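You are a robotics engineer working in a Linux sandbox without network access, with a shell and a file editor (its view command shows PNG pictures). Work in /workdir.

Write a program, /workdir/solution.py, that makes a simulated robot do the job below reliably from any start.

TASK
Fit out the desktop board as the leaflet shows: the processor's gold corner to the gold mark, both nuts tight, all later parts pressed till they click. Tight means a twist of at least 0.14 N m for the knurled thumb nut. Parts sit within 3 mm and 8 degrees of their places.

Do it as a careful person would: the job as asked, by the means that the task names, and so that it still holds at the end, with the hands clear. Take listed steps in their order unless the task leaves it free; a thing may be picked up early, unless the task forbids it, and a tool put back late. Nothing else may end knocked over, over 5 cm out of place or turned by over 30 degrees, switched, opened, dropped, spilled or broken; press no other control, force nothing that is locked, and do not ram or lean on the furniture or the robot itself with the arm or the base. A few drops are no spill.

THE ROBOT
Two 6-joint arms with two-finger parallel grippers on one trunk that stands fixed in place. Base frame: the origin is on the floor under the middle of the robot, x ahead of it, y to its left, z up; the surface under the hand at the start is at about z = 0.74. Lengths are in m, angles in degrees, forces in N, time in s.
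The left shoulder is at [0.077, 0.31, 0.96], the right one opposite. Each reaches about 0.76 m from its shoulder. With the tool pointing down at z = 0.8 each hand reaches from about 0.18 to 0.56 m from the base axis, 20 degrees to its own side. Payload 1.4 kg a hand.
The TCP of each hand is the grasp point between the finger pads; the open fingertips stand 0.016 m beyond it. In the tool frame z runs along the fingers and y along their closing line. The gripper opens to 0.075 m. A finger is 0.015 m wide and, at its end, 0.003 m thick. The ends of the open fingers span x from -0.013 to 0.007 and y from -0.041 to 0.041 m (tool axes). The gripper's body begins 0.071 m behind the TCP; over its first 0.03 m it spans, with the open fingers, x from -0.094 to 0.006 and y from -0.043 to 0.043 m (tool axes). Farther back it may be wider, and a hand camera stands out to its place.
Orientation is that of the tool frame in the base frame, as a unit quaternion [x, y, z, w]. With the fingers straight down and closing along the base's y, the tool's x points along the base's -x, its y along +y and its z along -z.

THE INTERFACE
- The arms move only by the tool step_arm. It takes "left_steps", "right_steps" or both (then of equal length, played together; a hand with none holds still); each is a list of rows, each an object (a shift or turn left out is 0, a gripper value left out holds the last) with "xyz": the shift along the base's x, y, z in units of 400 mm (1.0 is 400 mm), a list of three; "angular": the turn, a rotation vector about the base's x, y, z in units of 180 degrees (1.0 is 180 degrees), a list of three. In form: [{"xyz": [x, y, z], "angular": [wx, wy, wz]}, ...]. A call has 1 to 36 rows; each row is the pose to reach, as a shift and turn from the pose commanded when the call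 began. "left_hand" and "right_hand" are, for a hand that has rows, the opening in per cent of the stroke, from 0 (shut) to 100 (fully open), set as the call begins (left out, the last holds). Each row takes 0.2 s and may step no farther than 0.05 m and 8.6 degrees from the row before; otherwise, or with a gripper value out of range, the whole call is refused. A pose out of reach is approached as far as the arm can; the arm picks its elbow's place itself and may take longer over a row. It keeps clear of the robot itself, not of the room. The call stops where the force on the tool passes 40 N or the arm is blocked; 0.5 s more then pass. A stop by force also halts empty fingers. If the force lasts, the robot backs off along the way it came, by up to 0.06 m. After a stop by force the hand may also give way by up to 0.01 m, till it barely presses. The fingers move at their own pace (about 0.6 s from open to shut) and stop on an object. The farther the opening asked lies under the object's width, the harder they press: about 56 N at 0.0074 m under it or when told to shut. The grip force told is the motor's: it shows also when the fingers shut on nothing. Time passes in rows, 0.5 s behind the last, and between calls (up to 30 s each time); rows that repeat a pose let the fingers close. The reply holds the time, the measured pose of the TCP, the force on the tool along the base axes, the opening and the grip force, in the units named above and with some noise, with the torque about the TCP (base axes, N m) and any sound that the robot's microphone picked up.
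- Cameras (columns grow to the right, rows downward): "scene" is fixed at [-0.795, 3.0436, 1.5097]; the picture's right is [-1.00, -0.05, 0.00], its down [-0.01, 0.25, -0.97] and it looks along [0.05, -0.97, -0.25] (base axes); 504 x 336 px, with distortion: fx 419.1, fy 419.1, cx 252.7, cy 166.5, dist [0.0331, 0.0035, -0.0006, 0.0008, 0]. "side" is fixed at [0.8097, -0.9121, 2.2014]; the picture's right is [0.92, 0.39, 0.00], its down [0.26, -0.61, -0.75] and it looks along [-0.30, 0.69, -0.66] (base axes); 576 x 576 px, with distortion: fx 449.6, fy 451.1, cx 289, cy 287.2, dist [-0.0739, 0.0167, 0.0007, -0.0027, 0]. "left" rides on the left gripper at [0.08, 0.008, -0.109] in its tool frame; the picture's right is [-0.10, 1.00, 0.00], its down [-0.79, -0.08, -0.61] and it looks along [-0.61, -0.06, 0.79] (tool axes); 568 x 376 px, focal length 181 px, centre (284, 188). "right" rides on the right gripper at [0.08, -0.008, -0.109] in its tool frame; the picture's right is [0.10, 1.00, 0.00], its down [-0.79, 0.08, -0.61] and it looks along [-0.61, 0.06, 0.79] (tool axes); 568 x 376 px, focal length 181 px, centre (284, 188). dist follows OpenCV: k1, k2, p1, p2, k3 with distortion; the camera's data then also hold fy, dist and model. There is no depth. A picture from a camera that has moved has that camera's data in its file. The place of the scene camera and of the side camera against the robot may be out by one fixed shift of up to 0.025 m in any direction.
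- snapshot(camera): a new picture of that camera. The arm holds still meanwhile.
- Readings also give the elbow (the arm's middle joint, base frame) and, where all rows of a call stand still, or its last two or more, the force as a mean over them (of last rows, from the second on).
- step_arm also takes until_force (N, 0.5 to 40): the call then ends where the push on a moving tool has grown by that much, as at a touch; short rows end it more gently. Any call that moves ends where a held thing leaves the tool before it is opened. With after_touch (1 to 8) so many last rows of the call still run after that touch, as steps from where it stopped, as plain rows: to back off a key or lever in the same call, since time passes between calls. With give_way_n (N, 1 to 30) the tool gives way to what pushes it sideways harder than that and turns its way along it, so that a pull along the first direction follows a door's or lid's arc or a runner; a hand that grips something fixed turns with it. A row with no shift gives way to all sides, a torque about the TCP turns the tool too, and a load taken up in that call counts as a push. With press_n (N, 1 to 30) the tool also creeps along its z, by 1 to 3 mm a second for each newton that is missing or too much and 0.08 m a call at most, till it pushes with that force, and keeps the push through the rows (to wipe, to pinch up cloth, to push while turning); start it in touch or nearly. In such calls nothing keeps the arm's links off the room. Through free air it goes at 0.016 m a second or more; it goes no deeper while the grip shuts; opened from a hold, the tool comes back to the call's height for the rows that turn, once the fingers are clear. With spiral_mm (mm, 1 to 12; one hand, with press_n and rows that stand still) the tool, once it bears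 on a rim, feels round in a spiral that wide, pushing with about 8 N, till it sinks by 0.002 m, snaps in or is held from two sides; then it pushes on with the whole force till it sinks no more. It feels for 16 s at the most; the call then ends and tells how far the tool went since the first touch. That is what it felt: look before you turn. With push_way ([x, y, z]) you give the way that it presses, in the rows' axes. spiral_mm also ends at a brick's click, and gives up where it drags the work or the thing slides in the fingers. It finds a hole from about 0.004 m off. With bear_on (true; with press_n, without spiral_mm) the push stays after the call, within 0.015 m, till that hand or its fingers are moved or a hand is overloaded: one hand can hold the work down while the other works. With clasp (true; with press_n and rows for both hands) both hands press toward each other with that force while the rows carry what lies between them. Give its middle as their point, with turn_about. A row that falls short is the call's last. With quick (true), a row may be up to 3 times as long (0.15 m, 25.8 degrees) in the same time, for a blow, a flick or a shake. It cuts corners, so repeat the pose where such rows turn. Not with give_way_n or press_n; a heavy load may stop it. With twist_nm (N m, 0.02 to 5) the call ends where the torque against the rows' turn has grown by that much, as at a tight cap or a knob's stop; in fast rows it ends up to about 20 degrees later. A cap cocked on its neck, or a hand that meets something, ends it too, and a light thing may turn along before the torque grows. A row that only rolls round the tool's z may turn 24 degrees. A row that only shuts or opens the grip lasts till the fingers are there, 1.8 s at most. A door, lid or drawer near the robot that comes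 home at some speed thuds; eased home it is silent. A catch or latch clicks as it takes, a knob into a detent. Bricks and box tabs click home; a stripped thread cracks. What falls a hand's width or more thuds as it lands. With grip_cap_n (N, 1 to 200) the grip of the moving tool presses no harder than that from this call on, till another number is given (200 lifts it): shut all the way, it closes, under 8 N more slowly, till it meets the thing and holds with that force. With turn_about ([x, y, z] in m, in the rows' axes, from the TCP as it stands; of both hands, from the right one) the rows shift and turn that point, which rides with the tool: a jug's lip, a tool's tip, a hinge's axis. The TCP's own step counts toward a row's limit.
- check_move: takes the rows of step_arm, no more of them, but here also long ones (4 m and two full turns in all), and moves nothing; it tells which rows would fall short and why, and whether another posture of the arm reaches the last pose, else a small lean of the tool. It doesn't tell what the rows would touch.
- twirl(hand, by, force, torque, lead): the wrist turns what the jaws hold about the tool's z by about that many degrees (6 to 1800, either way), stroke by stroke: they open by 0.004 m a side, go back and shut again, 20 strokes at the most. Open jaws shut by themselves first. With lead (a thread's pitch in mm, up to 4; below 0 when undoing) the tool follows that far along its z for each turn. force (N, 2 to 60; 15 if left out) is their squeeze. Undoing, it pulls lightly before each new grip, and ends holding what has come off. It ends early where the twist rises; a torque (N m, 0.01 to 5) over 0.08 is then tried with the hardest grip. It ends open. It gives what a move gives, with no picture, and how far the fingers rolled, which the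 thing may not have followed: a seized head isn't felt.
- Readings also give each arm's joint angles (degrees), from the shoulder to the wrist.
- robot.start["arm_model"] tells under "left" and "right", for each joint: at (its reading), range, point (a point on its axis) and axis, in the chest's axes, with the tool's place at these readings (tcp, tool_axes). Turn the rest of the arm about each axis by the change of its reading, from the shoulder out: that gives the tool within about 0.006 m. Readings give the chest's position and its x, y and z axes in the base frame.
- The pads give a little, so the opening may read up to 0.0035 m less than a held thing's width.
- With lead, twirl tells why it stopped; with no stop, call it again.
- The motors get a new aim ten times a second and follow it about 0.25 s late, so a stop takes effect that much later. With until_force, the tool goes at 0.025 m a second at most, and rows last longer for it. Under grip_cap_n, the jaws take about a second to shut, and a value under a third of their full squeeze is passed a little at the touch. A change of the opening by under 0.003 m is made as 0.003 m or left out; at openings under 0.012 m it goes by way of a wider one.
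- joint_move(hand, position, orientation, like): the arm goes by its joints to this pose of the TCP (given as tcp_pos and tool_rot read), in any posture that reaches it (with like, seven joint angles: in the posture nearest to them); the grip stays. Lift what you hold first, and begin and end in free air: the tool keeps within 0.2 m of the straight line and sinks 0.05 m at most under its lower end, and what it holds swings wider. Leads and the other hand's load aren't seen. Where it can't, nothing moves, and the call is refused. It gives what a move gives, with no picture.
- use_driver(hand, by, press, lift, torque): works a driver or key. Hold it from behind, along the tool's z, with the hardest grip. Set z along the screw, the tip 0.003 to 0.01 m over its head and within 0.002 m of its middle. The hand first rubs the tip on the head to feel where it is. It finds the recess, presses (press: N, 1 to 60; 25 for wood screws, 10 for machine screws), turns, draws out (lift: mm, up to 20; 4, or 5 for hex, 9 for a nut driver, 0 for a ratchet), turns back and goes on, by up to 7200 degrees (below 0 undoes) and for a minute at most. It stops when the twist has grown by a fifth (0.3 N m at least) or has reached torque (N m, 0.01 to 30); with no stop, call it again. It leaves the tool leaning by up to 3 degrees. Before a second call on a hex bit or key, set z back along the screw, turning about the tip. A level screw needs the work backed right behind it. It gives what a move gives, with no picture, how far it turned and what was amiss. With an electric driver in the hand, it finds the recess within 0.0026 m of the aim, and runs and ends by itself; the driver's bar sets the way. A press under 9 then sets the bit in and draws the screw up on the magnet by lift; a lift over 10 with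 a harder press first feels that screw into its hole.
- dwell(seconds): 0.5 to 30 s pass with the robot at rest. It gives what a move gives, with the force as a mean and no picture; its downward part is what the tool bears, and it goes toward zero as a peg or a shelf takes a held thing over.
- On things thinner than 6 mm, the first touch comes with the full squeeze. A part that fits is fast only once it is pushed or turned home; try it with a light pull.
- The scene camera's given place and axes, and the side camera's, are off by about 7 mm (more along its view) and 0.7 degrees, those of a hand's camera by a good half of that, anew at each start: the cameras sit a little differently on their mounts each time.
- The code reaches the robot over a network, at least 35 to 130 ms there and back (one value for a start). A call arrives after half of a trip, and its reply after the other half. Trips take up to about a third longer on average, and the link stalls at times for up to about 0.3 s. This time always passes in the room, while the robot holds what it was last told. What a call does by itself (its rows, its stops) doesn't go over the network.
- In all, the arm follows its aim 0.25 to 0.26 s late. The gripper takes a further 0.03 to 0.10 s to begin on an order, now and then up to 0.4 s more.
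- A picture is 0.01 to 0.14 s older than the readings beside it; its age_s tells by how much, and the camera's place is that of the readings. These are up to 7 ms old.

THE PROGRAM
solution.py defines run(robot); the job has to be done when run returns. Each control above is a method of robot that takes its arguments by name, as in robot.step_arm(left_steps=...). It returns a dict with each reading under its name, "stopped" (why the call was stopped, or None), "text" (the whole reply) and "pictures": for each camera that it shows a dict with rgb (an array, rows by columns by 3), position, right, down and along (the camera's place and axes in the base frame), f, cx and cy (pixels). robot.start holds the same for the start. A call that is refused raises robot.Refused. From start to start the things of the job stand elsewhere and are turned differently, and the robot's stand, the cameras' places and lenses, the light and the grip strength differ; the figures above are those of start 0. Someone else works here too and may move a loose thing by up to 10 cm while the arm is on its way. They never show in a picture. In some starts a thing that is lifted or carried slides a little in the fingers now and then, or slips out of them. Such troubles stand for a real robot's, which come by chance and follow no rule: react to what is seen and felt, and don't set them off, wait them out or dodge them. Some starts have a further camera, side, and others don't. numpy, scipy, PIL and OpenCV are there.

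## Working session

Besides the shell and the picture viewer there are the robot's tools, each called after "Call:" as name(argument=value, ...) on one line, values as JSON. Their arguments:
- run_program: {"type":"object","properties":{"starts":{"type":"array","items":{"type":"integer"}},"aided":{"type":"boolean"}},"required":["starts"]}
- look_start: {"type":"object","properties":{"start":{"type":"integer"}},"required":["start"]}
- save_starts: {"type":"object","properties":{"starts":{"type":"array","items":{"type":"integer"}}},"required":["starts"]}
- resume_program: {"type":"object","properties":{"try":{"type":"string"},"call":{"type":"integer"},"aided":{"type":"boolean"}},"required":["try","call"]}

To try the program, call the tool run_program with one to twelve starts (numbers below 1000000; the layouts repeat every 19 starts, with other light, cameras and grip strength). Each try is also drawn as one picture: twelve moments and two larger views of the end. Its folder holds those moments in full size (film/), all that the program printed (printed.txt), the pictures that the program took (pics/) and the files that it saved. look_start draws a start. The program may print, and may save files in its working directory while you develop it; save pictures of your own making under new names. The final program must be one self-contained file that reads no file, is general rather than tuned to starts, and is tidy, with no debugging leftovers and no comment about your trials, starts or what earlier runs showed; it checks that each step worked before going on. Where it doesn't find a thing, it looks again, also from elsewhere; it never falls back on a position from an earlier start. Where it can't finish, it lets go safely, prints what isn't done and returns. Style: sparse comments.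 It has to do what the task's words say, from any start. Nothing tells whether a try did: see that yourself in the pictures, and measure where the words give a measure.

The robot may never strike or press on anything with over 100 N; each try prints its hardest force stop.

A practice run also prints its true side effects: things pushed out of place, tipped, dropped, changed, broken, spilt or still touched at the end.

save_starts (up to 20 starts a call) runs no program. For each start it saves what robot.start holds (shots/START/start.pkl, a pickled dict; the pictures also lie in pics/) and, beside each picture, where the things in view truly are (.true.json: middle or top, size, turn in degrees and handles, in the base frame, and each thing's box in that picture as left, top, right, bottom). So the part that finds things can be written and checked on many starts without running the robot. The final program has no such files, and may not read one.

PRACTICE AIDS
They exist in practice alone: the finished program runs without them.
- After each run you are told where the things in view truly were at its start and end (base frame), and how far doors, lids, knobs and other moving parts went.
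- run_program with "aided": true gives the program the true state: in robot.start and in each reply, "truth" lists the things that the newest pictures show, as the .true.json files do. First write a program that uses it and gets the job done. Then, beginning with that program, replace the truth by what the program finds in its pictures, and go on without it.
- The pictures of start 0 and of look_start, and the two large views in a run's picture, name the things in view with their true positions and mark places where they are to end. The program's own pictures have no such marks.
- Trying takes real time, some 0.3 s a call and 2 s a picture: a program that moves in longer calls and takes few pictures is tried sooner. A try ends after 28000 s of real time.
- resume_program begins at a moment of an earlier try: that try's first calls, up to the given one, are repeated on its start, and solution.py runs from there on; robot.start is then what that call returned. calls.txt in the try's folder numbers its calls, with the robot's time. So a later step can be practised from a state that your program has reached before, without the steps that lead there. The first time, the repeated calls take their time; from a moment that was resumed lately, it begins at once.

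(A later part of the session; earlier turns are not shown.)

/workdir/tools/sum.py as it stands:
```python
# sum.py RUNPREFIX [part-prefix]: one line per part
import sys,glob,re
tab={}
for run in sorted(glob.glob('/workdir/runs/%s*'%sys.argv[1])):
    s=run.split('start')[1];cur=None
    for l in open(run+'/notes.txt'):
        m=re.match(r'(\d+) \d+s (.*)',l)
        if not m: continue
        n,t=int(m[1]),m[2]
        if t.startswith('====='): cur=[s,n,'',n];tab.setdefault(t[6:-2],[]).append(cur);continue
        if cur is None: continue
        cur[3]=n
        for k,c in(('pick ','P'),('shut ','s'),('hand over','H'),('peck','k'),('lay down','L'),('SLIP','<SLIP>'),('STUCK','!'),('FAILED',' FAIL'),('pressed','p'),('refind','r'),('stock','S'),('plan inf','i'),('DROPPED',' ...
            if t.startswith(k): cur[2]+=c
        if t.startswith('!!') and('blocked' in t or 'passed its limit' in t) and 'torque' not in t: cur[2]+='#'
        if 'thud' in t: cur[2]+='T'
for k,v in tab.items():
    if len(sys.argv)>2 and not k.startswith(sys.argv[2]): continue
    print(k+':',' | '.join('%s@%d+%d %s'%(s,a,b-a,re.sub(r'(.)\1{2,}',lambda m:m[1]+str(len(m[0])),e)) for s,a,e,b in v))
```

Call:
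run_program(starts=[76,77,78,79,80,81,82,83,84,85], aided=true)

```text
start 76: the program ran to its end; ended at 1824 s after 813 calls; force stops 8, the hardest at 40 N; side effects: refit drive was pushed out of place; picture: runs/042_start76/film.png
truly, at the start (base frame, m): desktop processor middle [0.407, -0.19, 0.756], turned -89.0 degrees; socket frame middle [0.417, -0.317, 0.757], turned -89.0 degrees; finned cooler middle [0.392, -0.056, 0.757], turned -97.0 degrees; knurled thumb nut middle [0.735, -0.017, 0.752], turned -45.0 degrees; knurled thumb nut middle [0.62, -0.183, 0.752], turned -167.0 degrees; cooler fan middle [0.595, -0.271, 0.747], turned 56.0 degrees; red memory stick middle [0.435, 0.401, 0.763], turned -91.0 degrees; red memory stick middle [0.435, 0.355, 0.763], turned -91.0 degrees; stick drive middle [0.488, -0.204, 0.755], turned -89.0 degrees; drive heat sink middle [0.493, -0.314, 0.758], turned -89.0 degrees; long heat sink middle [0.702, -0.185, 0.747], turned 73.0 degrees; long heat sink middle [0.376, 0.062, 0.747], turned 50.0 degrees; square heat sink middle [0.712, 0.308, 0.747], turned 173.0 degrees; clock cell middle [0.587, 0.236, 0.755], turned -91.0 degrees; twin fan video card middle [0.647, 0.318, 0.781], turned -91.0 degrees; fast network card middle [0.44, 0.233, 0.75], turned -141.0 degrees
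truly, at the end (base frame, m): desktop processor middle [0.407, -0.19, 0.756], turned -89.0 degrees; socket frame middle [0.417, -0.317, 0.757], turned -89.0 degrees; finned cooler middle [0.392, -0.056, 0.757], turned -97.0 degrees; knurled thumb nut middle [0.735, -0.017, 0.752], turned -45.0 degrees; knurled thumb nut middle [0.336, -0.207, 0.752], turned -156.0 degrees; cooler fan middle [0.595, -0.271, 0.747], turned 56.0 degrees; red memory stick middle [0.52, 0.131, 0.773], turned -90.0 degrees; red memory stick middle [0.52, 0.111, 0.773], turned -90.0 degrees; stick drive middle [0.488, -0.204, 0.755], turned -89.0 degrees; drive heat sink middle [0.493, -0.314, 0.758], turned -89.0 degrees; long heat sink middle [0.702, -0.185, 0.747], turned 73.0 degrees; long heat sink middle [0.376, 0.062, 0.747], turned 50.0 degrees; twin fan video card middle [0.662, -0.019, 0.791], turned -90.0 degrees; fast network card middle [0.609, -0.058, 0.783], turned -89.0 degrees; wireless module middle [0.62, 0.011, 0.772], turned 89.0 degrees; start key module middle [0.624, 0.123, 0.767], turned 90.0 degrees
Trouble with the security module: the left arm met something on its way
Trouble with the buzzer: the buzzer was not found
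Trouble with the buzzer: there is no way to get the buzzer to its place
Trouble with the video card: the right arm finds no free way
memo:37 memo:35 SECU:170 BUZZ:170 star:56 wire:162 netw:56 vide:73

start 77: the program ran to its end; ended at 1748 s after 780 calls; force stops 0; side effects: none; picture: runs/042_start77/film.png
truly, at the start (base frame, m): desktop processor middle [0.404, -0.282, 0.756], turned -93.0 degrees; socket frame middle [0.404, -0.409, 0.757], turned -93.0 degrees; finned cooler middle [0.572, -0.335, 0.757], turned -87.0 degrees; knurled thumb nut middle [0.698, -0.263, 0.752], turned -160.0 degrees; knurled thumb nut middle [0.363, -0.155, 0.752], turned -63.0 degrees; cooler fan middle [0.742, -0.361, 0.747], turned 123.0 degrees; red memory stick middle [0.428, 0.293, 0.763], turned -93.0 degrees; red memory stick middle [0.425, 0.248, 0.763], turned -93.0 degrees; stick drive middle [0.483, -0.302, 0.755], turned -93.0 degrees; drive heat sink middle [0.48, -0.412, 0.758], turned -93.0 degrees; long heat sink middle [0.585, -0.241, 0.747], turned 30.0 degrees; long heat sink middle [0.362, -0.002, 0.747], turned -30.0 degrees; square heat sink middle [0.573, 0.325, 0.75], turned 84.0 degrees; twin fan video card middle [0.635, 0.201, 0.781], turned -93.0 degrees; fast network card middle [0.443, 0.335, 0.747], turned -175.0 degrees; wireless module middle [0.353, -0.077, 0.744], turned -29.0 degrees
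truly, at the end (base frame, m): desktop processor middle [0.404, -0.282, 0.756], turned -93.0 degrees; socket frame middle [0.404, -0.409, 0.757], turned -93.0 degrees; finned cooler middle [0.572, -0.335, 0.757], turned -87.0 degrees; knurled thumb nut middle [0.702, -0.256, 0.749], turned 173.0 degrees; knurled thumb nut middle [0.363, -0.155, 0.752], turned -63.0 degrees; cooler fan middle [0.742, -0.361, 0.747], turned 123.0 degrees; red memory stick middle [0.52, 0.031, 0.773], turned -90.0 degrees; red memory stick middle [0.52, 0.011, 0.773], turned -90.0 degrees; stick drive middle [0.483, -0.302, 0.755], turned -93.0 degrees; drive heat sink middle [0.48, -0.412, 0.758], turned -93.0 degrees; long heat sink middle [0.585, -0.241, 0.747], turned 30.0 degrees; long heat sink middle [0.363, -0.001, 0.747], turned -30.0 degrees; square heat sink middle [0.576, 0.324, 0.75], turned 93.0 degrees; twin fan video card middle [0.662, -0.119, 0.791], turned -90.0 degrees; fast network card middle [0.609, -0.158, 0.783], turned -89.0 degrees; wireless module middle [0.62, -0.089, 0.772], turned -91.0 degrees
Trouble with the buzzer: the buzzer could not be picked up
Trouble with the start button: the right arm met something on its way
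Trouble with the start button: the start button could not be picked up
memo:30 memo:32 SECU:170 BUZZ:170 STAR:170 wire:41 netw:45 vide:49

start 78: the program ran to its end; ended at 1284 s after 594 calls; force stops 1, the hardest at 40 N; side effects: none; picture: runs/042_start78/film.png
truly, at the start (base frame, m): desktop processor middle [0.405, -0.244, 0.756], turned -87.0 degrees; socket frame middle [0.419, -0.37, 0.757], turned -87.0 degrees; finned cooler middle [0.639, -0.194, 0.757], turned 88.0 degrees; knurled thumb nut middle [0.666, 0.084, 0.752], turned 16.0 degrees; knurled thumb nut middle [0.603, -0.347, 0.752], turned 35.0 degrees; cooler fan middle [0.778, -0.393, 0.747], turned -141.0 degrees; red memory stick middle [0.397, 0.346, 0.763], turned -89.0 degrees; red memory stick middle [0.398, 0.3, 0.763], turned -89.0 degrees; stick drive middle [0.486, -0.256, 0.755], turned -87.0 degrees; drive heat sink middle [0.495, -0.365, 0.758], turned -87.0 degrees; long heat sink middle [0.637, -0.406, 0.747], turned 20.0 degrees; long heat sink middle [0.282, 0.268, 0.747], turned 92.0 degrees; square heat sink middle [0.609, 0.147, 0.75], turned -164.0 degrees; twin fan video card middle [0.611, 0.271, 0.781], turned -89.0 degrees; fast network card middle [0.47, 0.263, 0.753], turned -13.0 degrees; wireless module middle [0.321, 0.066, 0.744], turned -88.0 degrees
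truly, at the end (base frame, m): desktop processor middle [0.405, -0.244, 0.756], turned -87.0 degrees; socket frame middle [0.419, -0.37, 0.757], turned -87.0 degrees; finned cooler middle [0.639, -0.194, 0.757], turned 88.0 degrees; knurled thumb nut middle [0.666, 0.084, 0.752], turned 16.0 degrees; knurled thumb nut middle [0.603, -0.347, 0.752], turned 35.0 degrees; cooler fan middle [0.778, -0.393, 0.747], turned -141.0 degrees; red memory stick middle [0.47, 0.081, 0.773], turned -90.0 degrees; red memory stick middle [0.47, 0.061, 0.773], turned -90.0 degrees; stick drive middle [0.486, -0.256, 0.755], turned -87.0 degrees; drive heat sink middle [0.495, -0.365, 0.758], turned -87.0 degrees; long heat sink middle [0.637, -0.406, 0.747], turned 20.0 degrees; long heat sink middle [0.282, 0.268, 0.747], turned 92.0 degrees; square heat sink middle [0.618, 0.14, 0.748], turned 174.0 degrees; twin fan video card middle [0.612, -0.069, 0.791], turned -90.0 degrees; fast network card middle [0.559, -0.108, 0.783], turned -89.0 degrees; wireless module middle [0.57, -0.039, 0.772], turned -89.0 degrees
Trouble with the video card: the right arm finds no free way
memo:42 memo:31 SECU:170 buzz:71 star:55 wire:39 netw:63 vide:73

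start 79: the program ran to its end; ended at 1332 s after 589 calls; force stops 0; side effects: none; picture: runs/042_start79/film.png
truly, at the start (base frame, m): desktop processor middle [0.337, -0.31, 0.756], turned -89.0 degrees; socket frame middle [0.346, -0.437, 0.757], turned -89.0 degrees; finned cooler middle [0.542, -0.313, 0.757], turned -93.0 degrees; knurled thumb nut middle [0.713, -0.474, 0.752], turned -158.0 degrees; knurled thumb nut middle [0.613, -0.233, 0.752], turned 138.0 degrees; cooler fan middle [0.683, -0.307, 0.747], turned -86.0 degrees; red memory stick middle [0.386, 0.301, 0.763], turned -91.0 degrees; red memory stick middle [0.385, 0.255, 0.763], turned -91.0 degrees; stick drive middle [0.417, -0.325, 0.755], turned -89.0 degrees; drive heat sink middle [0.422, -0.435, 0.758], turned -89.0 degrees; long heat sink middle [0.519, -0.443, 0.747], turned 168.0 degrees; long heat sink middle [0.336, -0.034, 0.747], turned 72.0 degrees; square heat sink middle [0.651, 0.3, 0.747], turned 95.0 degrees; twin fan video card middle [0.597, 0.219, 0.781], turned -91.0 degrees; fast network card middle [0.326, 0.056, 0.745], turned -162.0 degrees; wireless module middle [0.462, 0.12, 0.749], turned -33.0 degrees
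truly, at the end (base frame, m): desktop processor middle [0.337, -0.31, 0.756], turned -89.0 degrees; socket frame middle [0.346, -0.437, 0.757], turned -89.0 degrees; finned cooler middle [0.542, -0.313, 0.757], turned -93.0 degrees; knurled thumb nut middle [0.713, -0.474, 0.752], turned -158.0 degrees; knurled thumb nut middle [0.614, -0.232, 0.752], turned 138.0 degrees; cooler fan middle [0.683, -0.307, 0.747], turned -86.0 degrees; red memory stick middle [0.47, 0.031, 0.773], turned -90.0 degrees; red memory stick middle [0.47, 0.011, 0.773], turned -90.0 degrees; stick drive middle [0.417, -0.325, 0.755], turned -89.0 degrees; drive heat sink middle [0.422, -0.435, 0.758], turned -89.0 degrees; long heat sink middle [0.519, -0.443, 0.747], turned 168.0 degrees; square heat sink middle [0.668, 0.291, 0.748], turned 74.0 degrees; twin fan video card middle [0.613, -0.119, 0.791], turned -90.0 degrees; fast network card middle [0.559, -0.158, 0.783], turned -89.0 degrees; wireless module middle [0.57, -0.089, 0.772], turned -89.0 degrees; security module middle [0.616, -0.009, 0.768], turned 89.0 degrees
Trouble with the buzzer: there is no way to get the buzzer to its place
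Trouble with the video card: the right arm finds no free way
memo:29 memo:55 secu:28 BUZZ:170 star:71 wire:51 netw:46 vide:70

start 80: the program ran to its end; ended at 1513 s after 694 calls; force stops 0; side effects: none; picture: runs/042_start80/film.png
truly, at the start (base frame, m): desktop processor middle [0.328, -0.268, 0.756], turned -91.0 degrees; socket frame middle [0.334, -0.395, 0.757], turned -91.0 degrees; finned cooler middle [0.517, -0.298, 0.757], turned -89.0 degrees; knurled thumb nut middle [0.361, -0.086, 0.752], turned 55.0 degrees; knurled thumb nut middle [0.429, -0.184, 0.752], turned -23.0 degrees; cooler fan middle [0.607, -0.365, 0.747], turned 58.0 degrees; red memory stick middle [0.388, 0.341, 0.763], turned -90.0 degrees; red memory stick middle [0.388, 0.295, 0.763], turned -90.0 degrees; stick drive middle [0.408, -0.284, 0.755], turned -91.0 degrees; drive heat sink middle [0.41, -0.394, 0.758], turned -91.0 degrees; long heat sink middle [0.634, -0.234, 0.747], turned 174.0 degrees; long heat sink middle [0.29, 0.264, 0.75], turned -82.0 degrees; square heat sink middle [0.497, 0.352, 0.752], turned -13.0 degrees; clock cell middle [0.542, 0.179, 0.755], turned -90.0 degrees; twin fan video card middle [0.601, 0.261, 0.781], turned -90.0 degrees; fast network card middle [0.321, 0.142, 0.745], turned -165.0 degrees
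truly, at the end (base frame, m): desktop processor middle [0.328, -0.268, 0.756], turned -91.0 degrees; socket frame middle [0.334, -0.395, 0.757], turned -91.0 degrees; finned cooler middle [0.517, -0.298, 0.757], turned -90.0 degrees; knurled thumb nut middle [0.361, -0.086, 0.752], turned 55.0 degrees; knurled thumb nut middle [0.429, -0.184, 0.752], turned -23.0 degrees; cooler fan middle [0.589, -0.309, 0.748], turned 59.0 degrees; red memory stick middle [0.47, 0.081, 0.773], turned -90.0 degrees; red memory stick middle [0.47, 0.061, 0.773], turned -90.0 degrees; stick drive middle [0.408, -0.284, 0.755], turned -91.0 degrees; drive heat sink middle [0.41, -0.394, 0.758], turned -91.0 degrees; long heat sink middle [0.634, -0.234, 0.747], turned 174.0 degrees; long heat sink middle [0.292, 0.264, 0.747], turned -82.0 degrees; twin fan video card middle [0.611, -0.403, 0.748], turned -120.0 degrees; fast network card middle [0.598, -0.113, 0.766], turned -87.0 degrees; wireless module middle [0.57, -0.039, 0.772], turned -90.0 degrees; security module middle [0.616, 0.041, 0.768], turned -90.0 degrees
Trouble with the video card: the right arm finds no free way
memo:34 memo:30 secu:51 buzz:80 star:45 wire:54 NETW:170 VIDE:170

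start 81: the program ran to its end; ended at 1479 s after 664 calls; force stops 0; side effects: none; picture: runs/042_start81/film.png
truly, at the start (base frame, m): desktop processor middle [0.42, -0.32, 0.756], turned -103.0 degrees; socket frame middle [0.398, -0.445, 0.757], turned -103.0 degrees; finned cooler middle [0.59, -0.433, 0.757], turned 91.0 degrees; knurled thumb nut middle [0.641, -0.228, 0.752], turned 175.0 degrees; knurled thumb nut middle [0.509, -0.238, 0.752], turned -97.0 degrees; cooler fan middle [0.656, -0.292, 0.747], turned 92.0 degrees; red memory stick middle [0.438, 0.294, 0.763], turned -95.0 degrees; red memory stick middle [0.434, 0.248, 0.763], turned -95.0 degrees; stick drive middle [0.495, -0.353, 0.755], turned -103.0 degrees; drive heat sink middle [0.472, -0.461, 0.758], turned -103.0 degrees; long heat sink middle [0.73, -0.439, 0.747], turned -24.0 degrees; long heat sink middle [0.349, 0.17, 0.752], turned 102.0 degrees; square heat sink middle [0.602, 0.283, 0.752], turned -18.0 degrees; twin fan video card middle [0.643, 0.197, 0.781], turned -95.0 degrees; fast network card middle [0.365, -0.031, 0.745], turned 127.0 degrees; wireless module middle [0.529, 0.22, 0.749], turned 138.0 degrees
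truly, at the end (base frame, m): desktop processor middle [0.42, -0.32, 0.756], turned -103.0 degrees; socket frame middle [0.398, -0.445, 0.757], turned -103.0 degrees; finned cooler middle [0.59, -0.433, 0.757], turned 91.0 degrees; knurled thumb nut middle [0.641, -0.228, 0.752], turned 175.0 degrees; knurled thumb nut middle [0.509, -0.238, 0.752], turned -97.0 degrees; cooler fan middle [0.656, -0.292, 0.747], turned 92.0 degrees; red memory stick middle [0.52, 0.031, 0.773], turned -90.0 degrees; red memory stick middle [0.52, 0.011, 0.773], turned -90.0 degrees; stick drive middle [0.495, -0.353, 0.755], turned -103.0 degrees; drive heat sink middle [0.472, -0.461, 0.758], turned -103.0 degrees; long heat sink middle [0.73, -0.439, 0.747], turned -24.0 degrees; long heat sink middle [0.35, 0.17, 0.752], turned 102.0 degrees; square heat sink middle [0.603, 0.283, 0.752], turned -18.0 degrees; twin fan video card middle [0.662, -0.119, 0.791], turned -90.0 degrees; fast network card middle [0.609, -0.158, 0.783], turned -90.0 degrees; wireless module middle [0.62, -0.089, 0.772], turned -90.0 degrees
Trouble with the security module: there is no way to get the security module to its place
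Trouble with the buzzer: there is no way to get the buzzer to its place
Trouble with the start button: there is no way to get the start button to its place
Trouble with the video card: the right arm finds no free way
memo:28 memo:26 secu:142 buzz:98 star:112 wire:42 netw:78 vide:80

start 82: the program ran to its end; ended at 1413 s after 653 calls; force stops 0; side effects: none; picture: runs/042_start82/film.png
truly, at the start (base frame, m): desktop processor middle [0.345, -0.293, 0.756], turned -90.0 degrees; socket frame middle [0.352, -0.42, 0.757], turned -90.0 degrees; finned cooler middle [0.325, -0.126, 0.757], turned 84.0 degrees; knurled thumb nut middle [0.575, -0.282, 0.752], turned 156.0 degrees; knurled thumb nut middle [0.651, -0.232, 0.752], turned -140.0 degrees; cooler fan middle [0.518, -0.364, 0.747], turned 105.0 degrees; red memory stick middle [0.388, 0.291, 0.763], turned -90.0 degrees; red memory stick middle [0.388, 0.245, 0.763], turned -90.0 degrees; stick drive middle [0.425, -0.309, 0.755], turned -90.0 degrees; drive heat sink middle [0.428, -0.419, 0.758], turned -90.0 degrees; long heat sink middle [0.641, -0.305, 0.747], turned -134.0 degrees; long heat sink middle [0.289, 0.153, 0.75], turned 24.0 degrees; square heat sink middle [0.661, 0.24, 0.747], turned 16.0 degrees; twin fan video card middle [0.601, 0.211, 0.781], turned -90.0 degrees; fast network card middle [0.417, 0.15, 0.75], turned 174.0 degrees; wireless module middle [0.395, 0.097, 0.748], turned -164.0 degrees
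truly, at the end (base frame, m): desktop processor middle [0.345, -0.293, 0.756], turned -90.0 degrees; socket frame middle [0.352, -0.42, 0.757], turned -90.0 degrees; finned cooler middle [0.326, -0.13, 0.757], turned 85.0 degrees; knurled thumb nut middle [0.575, -0.282, 0.752], turned 156.0 degrees; knurled thumb nut middle [0.651, -0.232, 0.752], turned -140.0 degrees; cooler fan middle [0.518, -0.364, 0.747], turned 105.0 degrees; red memory stick middle [0.47, 0.031, 0.773], turned -90.0 degrees; red memory stick middle [0.47, 0.011, 0.773], turned -90.0 degrees; stick drive middle [0.425, -0.309, 0.755], turned -90.0 degrees; drive heat sink middle [0.428, -0.419, 0.758], turned -90.0 degrees; long heat sink middle [0.641, -0.305, 0.747], turned -134.0 degrees; long heat sink middle [0.29, 0.153, 0.75], turned 23.0 degrees; square heat sink middle [0.661, 0.24, 0.747], turned 16.0 degrees; twin fan video card middle [0.612, -0.119, 0.791], turned -90.0 degrees; fast network card middle [0.559, -0.158, 0.783], turned -90.0 degrees; wireless module middle [0.57, -0.089, 0.772], turned -89.0 degrees
Trouble with the network card: there is no way to get the network card to its place
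memo:33 memo:35 secu:137 buzz:74 star:44 wire:57 netw:164 vide:67

start 83: the program ran to its end; ended at 1384 s after 550 calls; force stops 0; side effects: desktop graphics is still touched; picture: runs/042_start83/film.png
truly, at the start (base frame, m): desktop processor middle [0.346, -0.358, 0.756], turned -92.0 degrees; socket frame middle [0.348, -0.485, 0.757], turned -92.0 degrees; finned cooler middle [0.516, -0.372, 0.757], turned -85.0 degrees; knurled thumb nut middle [0.292, -0.268, 0.752], turned 49.0 degrees; knurled thumb nut middle [0.558, -0.483, 0.752], turned -72.0 degrees; cooler fan middle [0.721, -0.413, 0.747], turned 39.0 degrees; red memory stick middle [0.383, 0.247, 0.763], turned -88.0 degrees; red memory stick middle [0.385, 0.201, 0.763], turned -88.0 degrees; stick drive middle [0.426, -0.377, 0.755], turned -92.0 degrees; drive heat sink middle [0.424, -0.487, 0.758], turned -92.0 degrees; long heat sink middle [0.59, -0.363, 0.747], turned 108.0 degrees; long heat sink middle [0.33, -0.019, 0.747], turned 40.0 degrees; square heat sink middle [0.518, 0.276, 0.752], turned 29.0 degrees; twin fan video card middle [0.598, 0.175, 0.781], turned -88.0 degrees; fast network card middle [0.448, 0.165, 0.75], turned 8.0 degrees; wireless module middle [0.32, -0.133, 0.744], turned 144.0 degrees
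truly, at the end (base frame, m): desktop processor middle [0.346, -0.358, 0.756], turned -92.0 degrees; socket frame middle [0.348, -0.485, 0.757], turned -92.0 degrees; finned cooler middle [0.516, -0.372, 0.757], turned -85.0 degrees; knurled thumb nut middle [0.292, -0.268, 0.752], turned 49.0 degrees; knurled thumb nut middle [0.558, -0.483, 0.752], turned -72.0 degrees; cooler fan middle [0.721, -0.413, 0.747], turned 39.0 degrees; red memory stick middle [0.47, -0.019, 0.773], turned -90.0 degrees; red memory stick middle [0.47, -0.039, 0.773], turned -90.0 degrees; stick drive middle [0.426, -0.377, 0.755], turned -92.0 degrees; drive heat sink middle [0.424, -0.487, 0.758], turned -92.0 degrees; long heat sink middle [0.59, -0.363, 0.747], turned 108.0 degrees; long heat sink middle [0.33, -0.019, 0.747], turned 40.0 degrees; square heat sink middle [0.516, 0.276, 0.752], turned 28.0 degrees; clock cell middle [0.538, 0.092, 0.755], turned -88.0 degrees; twin fan video card middle [0.276, 0.45, 0.951], turned -143.0 degrees; fast network card middle [0.559, -0.208, 0.783], turned -91.0 degrees
Trouble with the video card: the video card could not be picked up
memo:23 memo:33 secu:59 buzz:50 star:65 wire:49 netw:41 VIDE:170

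start 84: the program ran to its end; ended at 1885 s after 749 calls; force stops 0; side effects: none; picture: runs/042_start84/film.png
truly, at the start (base frame, m): desktop processor middle [0.324, -0.253, 0.756], turned -84.0 degrees; socket frame middle [0.345, -0.379, 0.757], turned -84.0 degrees; finned cooler middle [0.536, -0.275, 0.757], turned -92.0 degrees; knurled thumb nut middle [0.686, -0.193, 0.752], turned 50.0 degrees; knurled thumb nut middle [0.69, -0.238, 0.752], turned -10.0 degrees; cooler fan middle [0.623, -0.277, 0.747], turned 28.0 degrees; red memory stick middle [0.388, 0.341, 0.763], turned -90.0 degrees; red memory stick middle [0.388, 0.295, 0.763], turned -90.0 degrees; stick drive middle [0.406, -0.26, 0.755], turned -84.0 degrees; drive heat sink middle [0.42, -0.37, 0.758], turned -84.0 degrees; long heat sink middle [0.566, -0.425, 0.747], turned 40.0 degrees; long heat sink middle [0.326, 0.063, 0.747], turned -1.0 degrees; square heat sink middle [0.556, 0.361, 0.752], turned 0.0 degrees; twin fan video card middle [0.6, 0.262, 0.781], turned -90.0 degrees; fast network card middle [0.4, 0.151, 0.748], turned 60.0 degrees; wireless module middle [0.421, 0.391, 0.744], turned -159.0 degrees
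truly, at the end (base frame, m): desktop processor middle [0.324, -0.253, 0.756], turned -84.0 degrees; socket frame middle [0.345, -0.379, 0.757], turned -84.0 degrees; finned cooler middle [0.536, -0.275, 0.757], turned -92.0 degrees; knurled thumb nut middle [0.686, -0.193, 0.752], turned 50.0 degrees; knurled thumb nut middle [0.69, -0.238, 0.752], turned -10.0 degrees; cooler fan middle [0.623, -0.277, 0.747], turned 28.0 degrees; red memory stick middle [0.47, 0.081, 0.773], turned -90.0 degrees; red memory stick middle [0.47, 0.061, 0.773], turned -90.0 degrees; stick drive middle [0.406, -0.26, 0.755], turned -84.0 degrees; drive heat sink middle [0.42, -0.37, 0.758], turned -84.0 degrees; long heat sink middle [0.566, -0.425, 0.747], turned 40.0 degrees; long heat sink middle [0.326, 0.063, 0.747], turned -1.0 degrees; square heat sink middle [0.556, 0.361, 0.752], turned 0.0 degrees; clock cell middle [0.542, 0.179, 0.755], turned -90.0 degrees; twin fan video card middle [0.71, 0.26, 0.748], turned -92.0 degrees; fast network card middle [0.559, -0.108, 0.783], turned -90.0 degrees
Trouble with the wireless module: the wireless module could not be picked up
Trouble with the video card: the video card lies out of reach
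Trouble with the video card: the video card lies out of reach
Trouble with the video card: the video card lies out of reach
memo:30 memo:30 SECU:170 buzz:159 star:45 WIRE:170 netw:65 VIDE:21

start 85: the program ran to its end; ended at 1346 s after 628 calls; force stops 2, the hardest at 40 N; side effects: none; picture: runs/042_start85/film.png
truly, at the start (base frame, m): desktop processor middle [0.345, -0.293, 0.756], turned -90.0 degrees; socket frame middle [0.352, -0.42, 0.757], turned -90.0 degrees; finned cooler middle [0.556, -0.312, 0.757], turned -99.0 degrees; knurled thumb nut middle [0.647, -0.42, 0.752], turned -10.0 degrees; knurled thumb nut middle [0.31, -0.12, 0.752], turned -12.0 degrees; cooler fan middle [0.787, -0.34, 0.747], turned 28.0 degrees; red memory stick middle [0.406, 0.287, 0.763], turned -90.0 degrees; red memory stick middle [0.406, 0.241, 0.763], turned -90.0 degrees; stick drive middle [0.425, -0.309, 0.755], turned -90.0 degrees; drive heat sink middle [0.428, -0.419, 0.758], turned -90.0 degrees; long heat sink middle [0.683, -0.311, 0.747], turned 107.0 degrees; long heat sink middle [0.631, 0.1, 0.751], turned 41.0 degrees; square heat sink middle [0.559, 0.171, 0.752], turned -173.0 degrees; twin fan video card middle [0.619, 0.21, 0.781], turned -90.0 degrees; fast network card middle [0.429, 0.11, 0.749], turned 124.0 degrees; wireless module middle [0.357, -0.021, 0.744], turned 34.0 degrees
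truly, at the end (base frame, m): desktop processor middle [0.345, -0.293, 0.756], turned -90.0 degrees; socket frame middle [0.352, -0.42, 0.757], turned -90.0 degrees; finned cooler middle [0.556, -0.312, 0.757], turned -99.0 degrees; knurled thumb nut middle [0.647, -0.42, 0.752], turned -10.0 degrees; knurled thumb nut middle [0.31, -0.12, 0.752], turned -12.0 degrees; cooler fan middle [0.787, -0.34, 0.747], turned 28.0 degrees; red memory stick middle [0.47, 0.031, 0.773], turned -90.0 degrees; red memory stick middle [0.47, 0.011, 0.773], turned -90.0 degrees; stick drive middle [0.425, -0.309, 0.755], turned -90.0 degrees; drive heat sink middle [0.428, -0.419, 0.758], turned -90.0 degrees; long heat sink middle [0.683, -0.311, 0.747], turned 107.0 degrees; long heat sink middle [0.645, 0.092, 0.751], turned 25.0 degrees; square heat sink middle [0.575, 0.167, 0.752], turned -173.0 degrees; twin fan video card middle [0.612, -0.119, 0.791], turned -90.0 degrees; fast network card middle [0.559, -0.158, 0.783], turned -91.0 degrees; wireless module middle [0.57, -0.089, 0.772], turned 89.0 degrees
Trouble with the buzzer: the buzzer could not be picked up
Trouble with the buzzer: the right arm met something on its way
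Trouble with the buzzer: the left arm met something on its way
memo:23 memo:40 secu:83 BUZZ:113 star:75 wire:42 netw:141 vide:51
```

```bash
cd /workdir; python3 tools/sum.py 042 | cut -c1-210; cat tools/ev.py | head -30
```

```text
memory stick: 76@46+37 Pskk | 76@83+35 Psk | 77@65+30 Psk | 77@95+32 Psk | 78@42+42 Ps | 78@84+31 Psk | 79@61+29 Psk | 79@90+55 Psknk | 80@53+34 Psk | 80@87+30 Psk | 81@56+28 Psk | 81@84+26 Ps | 82@41+33 Psk | 
security module: 76@118+176 PsHsHs#!LPsHsHskknkk#nk FAILL | 77@127+176 PsHsHskknknk3 FAILL | 78@115+176 PPsHskkn#3p#4pPs FAILL | 79@145+28 Ps | 80@117+51 PsHsHsk | 81@110+142 PsHsk##k!LPsHsHsk# | 82@109+137 PsH
buzzer: 76@294+170 iPsiPsLr11S!PsHsHsHs!LP FAIL | 77@303+170 r3S3iPiPiPiPiP!rr FAIL | 78@291+71 PsHHsHsk | 79@173+176 PPr4PsHsHsH!LPsHsk#n FAILL | 80@168+80 PsHHskk | 81@252+98 PsHsHsH!LPsHsk | 82@246+74 PrPsHs
start button: 76@464+56 PsHsHsk | 77@473+170 iiPsHsHs#T!<SLIP>rPsPsPsPPs!r3S FAIL | 78@362+55 PsHsk | 79@349+71 PPsHsk | 80@248+45 PsHs | 81@350+112 PsH3!LPsHsHsHsk# | 82@320+44 PsHsk | 83@224+65 PsHskk | 84@44
wireless module: 76@520+162 Ps<SLIP>rPsHs#4k##k#HsHsk | 77@643+41 PsHs | 78@417+39 PsHs | 79@420+51 PsHs | 80@293+54 PsHs | 81@462+42 PsHsk | 82@364+57 PsHs | 83@289+49 PsHs | 84@492+170 r3iPrPrrP3!rrir6 FAIL |
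network card: 76@682+56 PsHsk | 77@684+45 PsHsk | 78@456+63 PPsHsk | 79@471+46 PsHsk | 80@347+170 PsHskk<SLIP>rrS3 FAIL | 81@504+78 PPsHsknp | 82@421+164 PsH3!LPsHsk4 | 83@338+41 PsHsk | 84@662+65 rPsHsk | 85@4
video card: 76@738+75 PsH!LPsHsk | 77@729+51 PsHsk | 78@519+75 PsH!LPPsHsk | 79@517+72 PsH!LPPsHsk | 80@517+177 PsH!LPsHHsHsk4 FAILL | 81@582+82 PsH!LPsHsk | 82@585+68 PsHskp | 83@379+171 Ps<SLIP>rrP5!rrSSP3iPi
# ev.py RUN from to [keys] : compact events
import sys,glob,re
run=glob.glob('/workdir/runs/%s*'%sys.argv[1])[0];a,b=int(sys.argv[2]),int(sys.argv[3]);keys=tuple(sys.argv[4].split(',')) if len(sys.argv)>4 else ('examine','pick','again','shut','hand over','peck','no click','sits','pressed','STUCK','!!','SLIP','lay','in hand')
def c(t):
    t=re.sub(r' +',' ',t).replace('[ ','[').replace(' ]',']').replace('. ',' ').replace('.]',']').replace('mm','').replace('-0 ','0 ').replace('-0]','0]')
    t=re.sub(r'(?<![\d])0\.(\d)',r'.\1',t)
    return t
last=None;ih=[]
for l in open(run+'/notes.txt'):
    m=re.match(r'(\d+) \d+s (.*)',l)
    if not m or not a<=int(m[1])<=b or not m[2].startswith(keys): continue
    t=c(m[2])
    if t==last: continue
    last=t
    if t.startswith('in hand'):
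        if ih and not '!' in t: continue
        ih=[1];t='ih'+t[7:]
    elif not t.startswith(('peck','no click')): ih=[]
    if t.startswith('hand over'): t='HO '+t.split()[2]+' w,d,gap '+' '.join(t.split()[-3:])
    if t.startswith('examine'): t='ex '+t[t.index('('):].replace('at[','[')
    if t.startswith('again'): t=re.sub(r' \[[^]]*\]$','',t)
    print(m[1],t[:110])
```

```bash
cd /workdir; python3 tools/sum.py 042 | tr '|' '\n' | awk '{n=split($0,a,/[+ ]/)} {print}' | grep -E ':|\+(9[0-9]|1[0-9][0-9]) ' | tr '\n' '|' | sed 's/|\([a-z]\)/\n\1/g'; echo; python3 tools/ev.py 042_start76 118 294 | head -70
```

```text
memory stick: 76@46+37 Pskk 
security module: 76@118+176 PsHsHs#!LPsHsHskknkk#nk FAILL | 77@127+176 PsHsHskknknk3 FAILL | 78@115+176 PPsHskkn#3p#4pPs FAILL | 81@110+142 PsHsk##k!LPsHsHsk# | 82@109+137 PsHsk4#nHsHs | 84@113+175 ir3S4iPsLPs FAILL 
buzzer: 76@294+170 iPsiPsLr11S!PsHsHsHs!LP FAIL | 77@303+170 r3S3iPiPiPiPiP!rr FAIL | 79@173+176 PPr4PsHsHsH!LPsHsk#n FAILL | 81@252+98 PsHsHsH!LPsHsk | 84@288+159 r3iPr3S3PsHHsk | 85@204+113 iP3rPiP!r3S#!PsHsHsT!<SLIP> FAIL
start button: 76@464+56 PsHsHsk | 77@473+170 iiPsHsHs#T!<SLIP>rPsPsPsPPs!r3S FAIL | 81@350+112 PsH3!LPsHsHsHsk# 
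wireless module: 76@520+162 Ps<SLIP>rPsHs#4k##k#HsHsk | 84@492+170 r3iPrPrrP3!rrir6 FAIL 
network card: 76@682+56 PsHsk | 80@347+170 PsHskk<SLIP>rrS3 FAIL | 82@421+164 PsH3!LPsHsk4 | 85@434+141 PsHskknk3#nk
video card: 76@738+75 PsH!LPsHsk | 80@517+177 PsH!LPsHHsHsk4 FAILL | 83@379+171 Ps<SLIP>rrP5!rrSSP3iPiPs FAIL |
121 ex ((1.05 .83 .87) (.70 .62 .63)) [348 245 749] z[.49 -.87 0] y[-.87 -.49 0] E?
121 pick security module left at[359 226 761] z[.08 -.15 -.99] y[.87 .49 0] 18.0 34.0 11.6
124 again 1.08/.96/1.0 [.7 1.9 -.5 .2 .2 1] E?
127 again 1.01/.94/1.0 [.7 1.2 -.5 0 .1 1.4] E?
130 again 1.00/.95/1.0 [.7 1.8 -.6 0 .3 1.4] E?
132 shut 17.3 [18] 56
134 ih .85/.92/1.0 [-1.1 -.6 -.1 -.1 .9 -.3]
136 HO left w,d,gap 8.0 20.0 [5.2]
138 again .79/.89/1.0! [7.6 -2.2 .5 .5 1.3 -.3] E?
140 shut 7.2 [8] 56
144 ih .89/.67/.8 [-1 .1 -.3 0 -.1 0]
146 ih .58/.76/.8! [-1.7 -.1 2.1 .4 2.1 -.2]
146 HO right w,d,gap 18.0 14.0 [6.8]
148 again .47/.44/.9! [-8 -1.9 -.9 -2 -.4 5.6] E?
150 shut 16.8 [18] 56
154 ih .94/.88/1.0! [3.2 .2 6.6 -.1 -5.4 1.3]
155 !! stopped in row 22 (left hand): the force on the tool passed its limit at 40 N (the readings are from after 
157 STUCK the left arm met something on its way
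159 lay down at[512 214 745] z[0 0 1] y[0 1 0] at[509 215 747] z[.01 0 1] y[0 1 0]
163 ex ((.97 .88 .83)) [514 213 749] z[1 .02 -.02] y[.02 -1 .01] E?
163 pick security module left at[536 214 760] z[.16 0 -.99] y[-.02 1 -.01] 18.0 34.0 11.9
166 again .96/.91/1.0 [.3 1.9 0 0 .4 -1.4] E?
169 again .95/.92/1.0 [0 .3 -.2 0 .2 -1.1] E?
172 again .90/.85/1.0 [.6 2.4 -.1 .1 .2 -1.2] E?
175 again .93/.87/1.0 [.5 2.9 -.1 .1 .2 -1.1] E?
177 shut 17.3 [18] 56
179 ih .82/.89/1.0 [.2 -1 .7 0 -.2 -.7]
181 HO left w,d,gap 8.0 20.0 [5.6]
183 again .82/.93/1.0! [5.6 -1.5 .5 -1.7 .6 1.3] E?
185 shut 7.4 [8] 56
189 ih .73/.94/.8 [-.7 .1 -.1 .1 -.6 -.1]
191 ih .34/.90/.7! [-1.6 -.2 2 -1.3 10.3 .7]
191 HO right w,d,gap 18.0 14.0 [5.5]
193 again .65/.80/.9! [-8.5 -1.1 -.6 .6 .8 -.1] E?
195 shut 17.0 [18] 56
199 ih .83/.86/1.0 [-1 -.1 1.6 0 -3 0]
206 ih .73/.88/.9! [-2.4 -.5 3.1 4.3 -.7 2.7]
214 peck .5 [.3 .2 5.2 .1 -.3 -.6] 16.0 E?
224 peck -1.4 [.1 .1 4.4 -.2 -.1 .6] 15.5 E?
236 no click None [-.3 -.4 4.3 1 -1.8 -.2] 14.9 E?
251 peck 1.1 [4 -.8 5.8 -.5 -.9 0] 16.7 E?
262 peck .4 [.6 .2 5.1 -.4 -.6 .4] 15.9 E?
270 !! stopped in row 8 (left hand): the arm was blocked
275 ih .54/.83/.8 [.7 .1 -2.4 -.3 1.7 .6]
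275 no click None [13.4 -6.6 -.5 -.5 -5.1 .2] 9.5 E?
282 ih .54/.76/.9! [1.5 .3 -2.7 -.6 7.3 1.7]
287 peck -1.1 [0 -.8 4.6 .1 .1 .3] 14.1 E?
292 lay down at[512 214 745] z[0 0 1] y[0 1 0] at[510 214 747] z[.01 0 1] y[0 1 0]
```

```bash
cd /workdir; cat tools/shots.py; grep -n "def security" -B22 -A32 src/c_models.py; python3 tools/shots.py 042_start76 4 6 206 213 214 261 262 287
```

```text
# usage: shots.py RUN cols zoom call[r|f]...   draws noted views with their fitted models
import sys
exec(open('/workdir/tools/base.py').read());exec(open('/workdir/src/z_dev.py').read())
run=glob.glob('runs/%s*'%sys.argv[1])[0];SH,LG,RU=logs(os.path.basename(run));K={k.name:k for s in leaflet() for k in s}
cols,k=int(sys.argv[2]),float(sys.argv[3]);ims=[];lab=[]
for a in sys.argv[4:]:
    raw=a.endswith('r');full=a.endswith('f');n=int(a.rstrip('rf'))
    for c,name,v,show in SH:
        if c==n:
            th=[(K[m[0]].model if m else BOARD,T) for m,T in show]
            if full or not th: fr=(0,0,568,376);z=1
            else:
                px=project(v['camera'],apply(th[0][1],th[0][0].middle));h=int(210/k);u,w=int(np.clip(px[0],h,568-h)),int(np.clip(px[1],h,376-h));fr=(u-h,w-h,u+h,w+h);z=int(k)
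            ims.append(outline(v['pixels'] if v['pixels'].ndim==3 else cv2.imdecode(v['pixels'],1),[] if raw else th[:1],v['camera'],fr,z));lab.append('%d %s'%(c,name))
sheet(ims,cols,'v/a.png',1,lab)
130-
131-def drive_sink():
132-    return [box(22, 80, (0, 11), (42, 66, 116))]
133-
134-
135-def memory():
136-    return [box(133, 7, (4.4, 34), RED), box((31, 62), 7.4, (29, 34.2), (200, 200, 200), hard=False),
137-            box((-66, 8), 2, (0, 4.4), GOLD), box((10, 66), 2, (0, 4.4), GOLD)]
138-
139-
140-def module(width, length, top, tongue, colour):
141-    return [box(width, length, (5, top), colour), box(2.2, tongue, (0, 5), GOLD)]
142-
143-
144-def wireless():
145-    return module(9, 30, 32, 22, SILVER) + [disc((0, y), 4, (32, 35), GOLD, sides=8) for y in (-8, 8)]
146-
147-
148-def start_button():
149-    return module(12.5, 20, 20, 14, (210, 170, 30)) + [disc((0, 0), 11, (20, 22), BLACK)]
150-
151-
152:def security():
153-    return module(8, 18, 24, 14, (110, 70, 150))
154-
155-
156-def buzzer():
157-    return [disc((0, 0), 12, (0, 16), BLACK, sides=16), disc((0, 0), 2.5, (0, 16.1), SILVER, 2, False, 8)]
158-
159-
160-def network_card():
161-    return [box(2, (-46, 22), (5, 48), GREEN), box(2, (-13, -7.4), (0, 5), GOLD), box(2, (-4.2, 13), (0, 5), GOLD),
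162-            box((-15, 1), (-47, -45.8), (4.5, 54), SILVER), box((-15, -1), (-45.8, -30), (6, 20), SILVER),
163-            box((-13, -1), (-3, 15), (8, 26), BLACK)]
164-
165-
166-def video_card():
167-    solids = [box(2, (-65.5, 80.4), (5, 66.5), (60, 64, 64)), box((-15.5, -1), (-56, 74.5), (6.5, 63.3), BLACK),
168-              box((-16, 1), (-66.6, -65.4), (4.5, 70), SILVER), box((-12.3, -3.5), (-49, 68.5), (30, 63.6), (95, 180, 120), hard=False),
169-              box(2, (-42.4, -26), (0, 5), GOLD), box(2, (-22.5, 42.4), (0, 5), GOLD)]
170-    return solids + [disc((y, 34), 16, (-15.7, -2), (75, 125, 85), 0, False) for y in (-22.5, 43.5)]
171-
172-
173-FINGER = ((14.6, -7, 0.05, 2.7), (-12.2, -30.5, 0.85, 7.5), (-54, -67.6, 3.5, 24.7), (-62, -75, 3.8, 25))
174-
175-
176-def fingers(opening):
177-    """Both fingers in the tool frame, from sections that give z, the back's x, and the inner and outer y."""
178-    sections = [[((back, 5.5), s * (opening / MM / 2 + np.array([inner, outer])), z) for z, back, inner, outer in FINGER]
179-                for s in (1, -1)]
180-    return Model([taper(a, b, BLACK) for finger in sections for a, b in zip(finger, finger[1:])])
181-
182-
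183-def palm(opening):
184-    """The gripper's body, the fingers' sliders and the wrist."""
```

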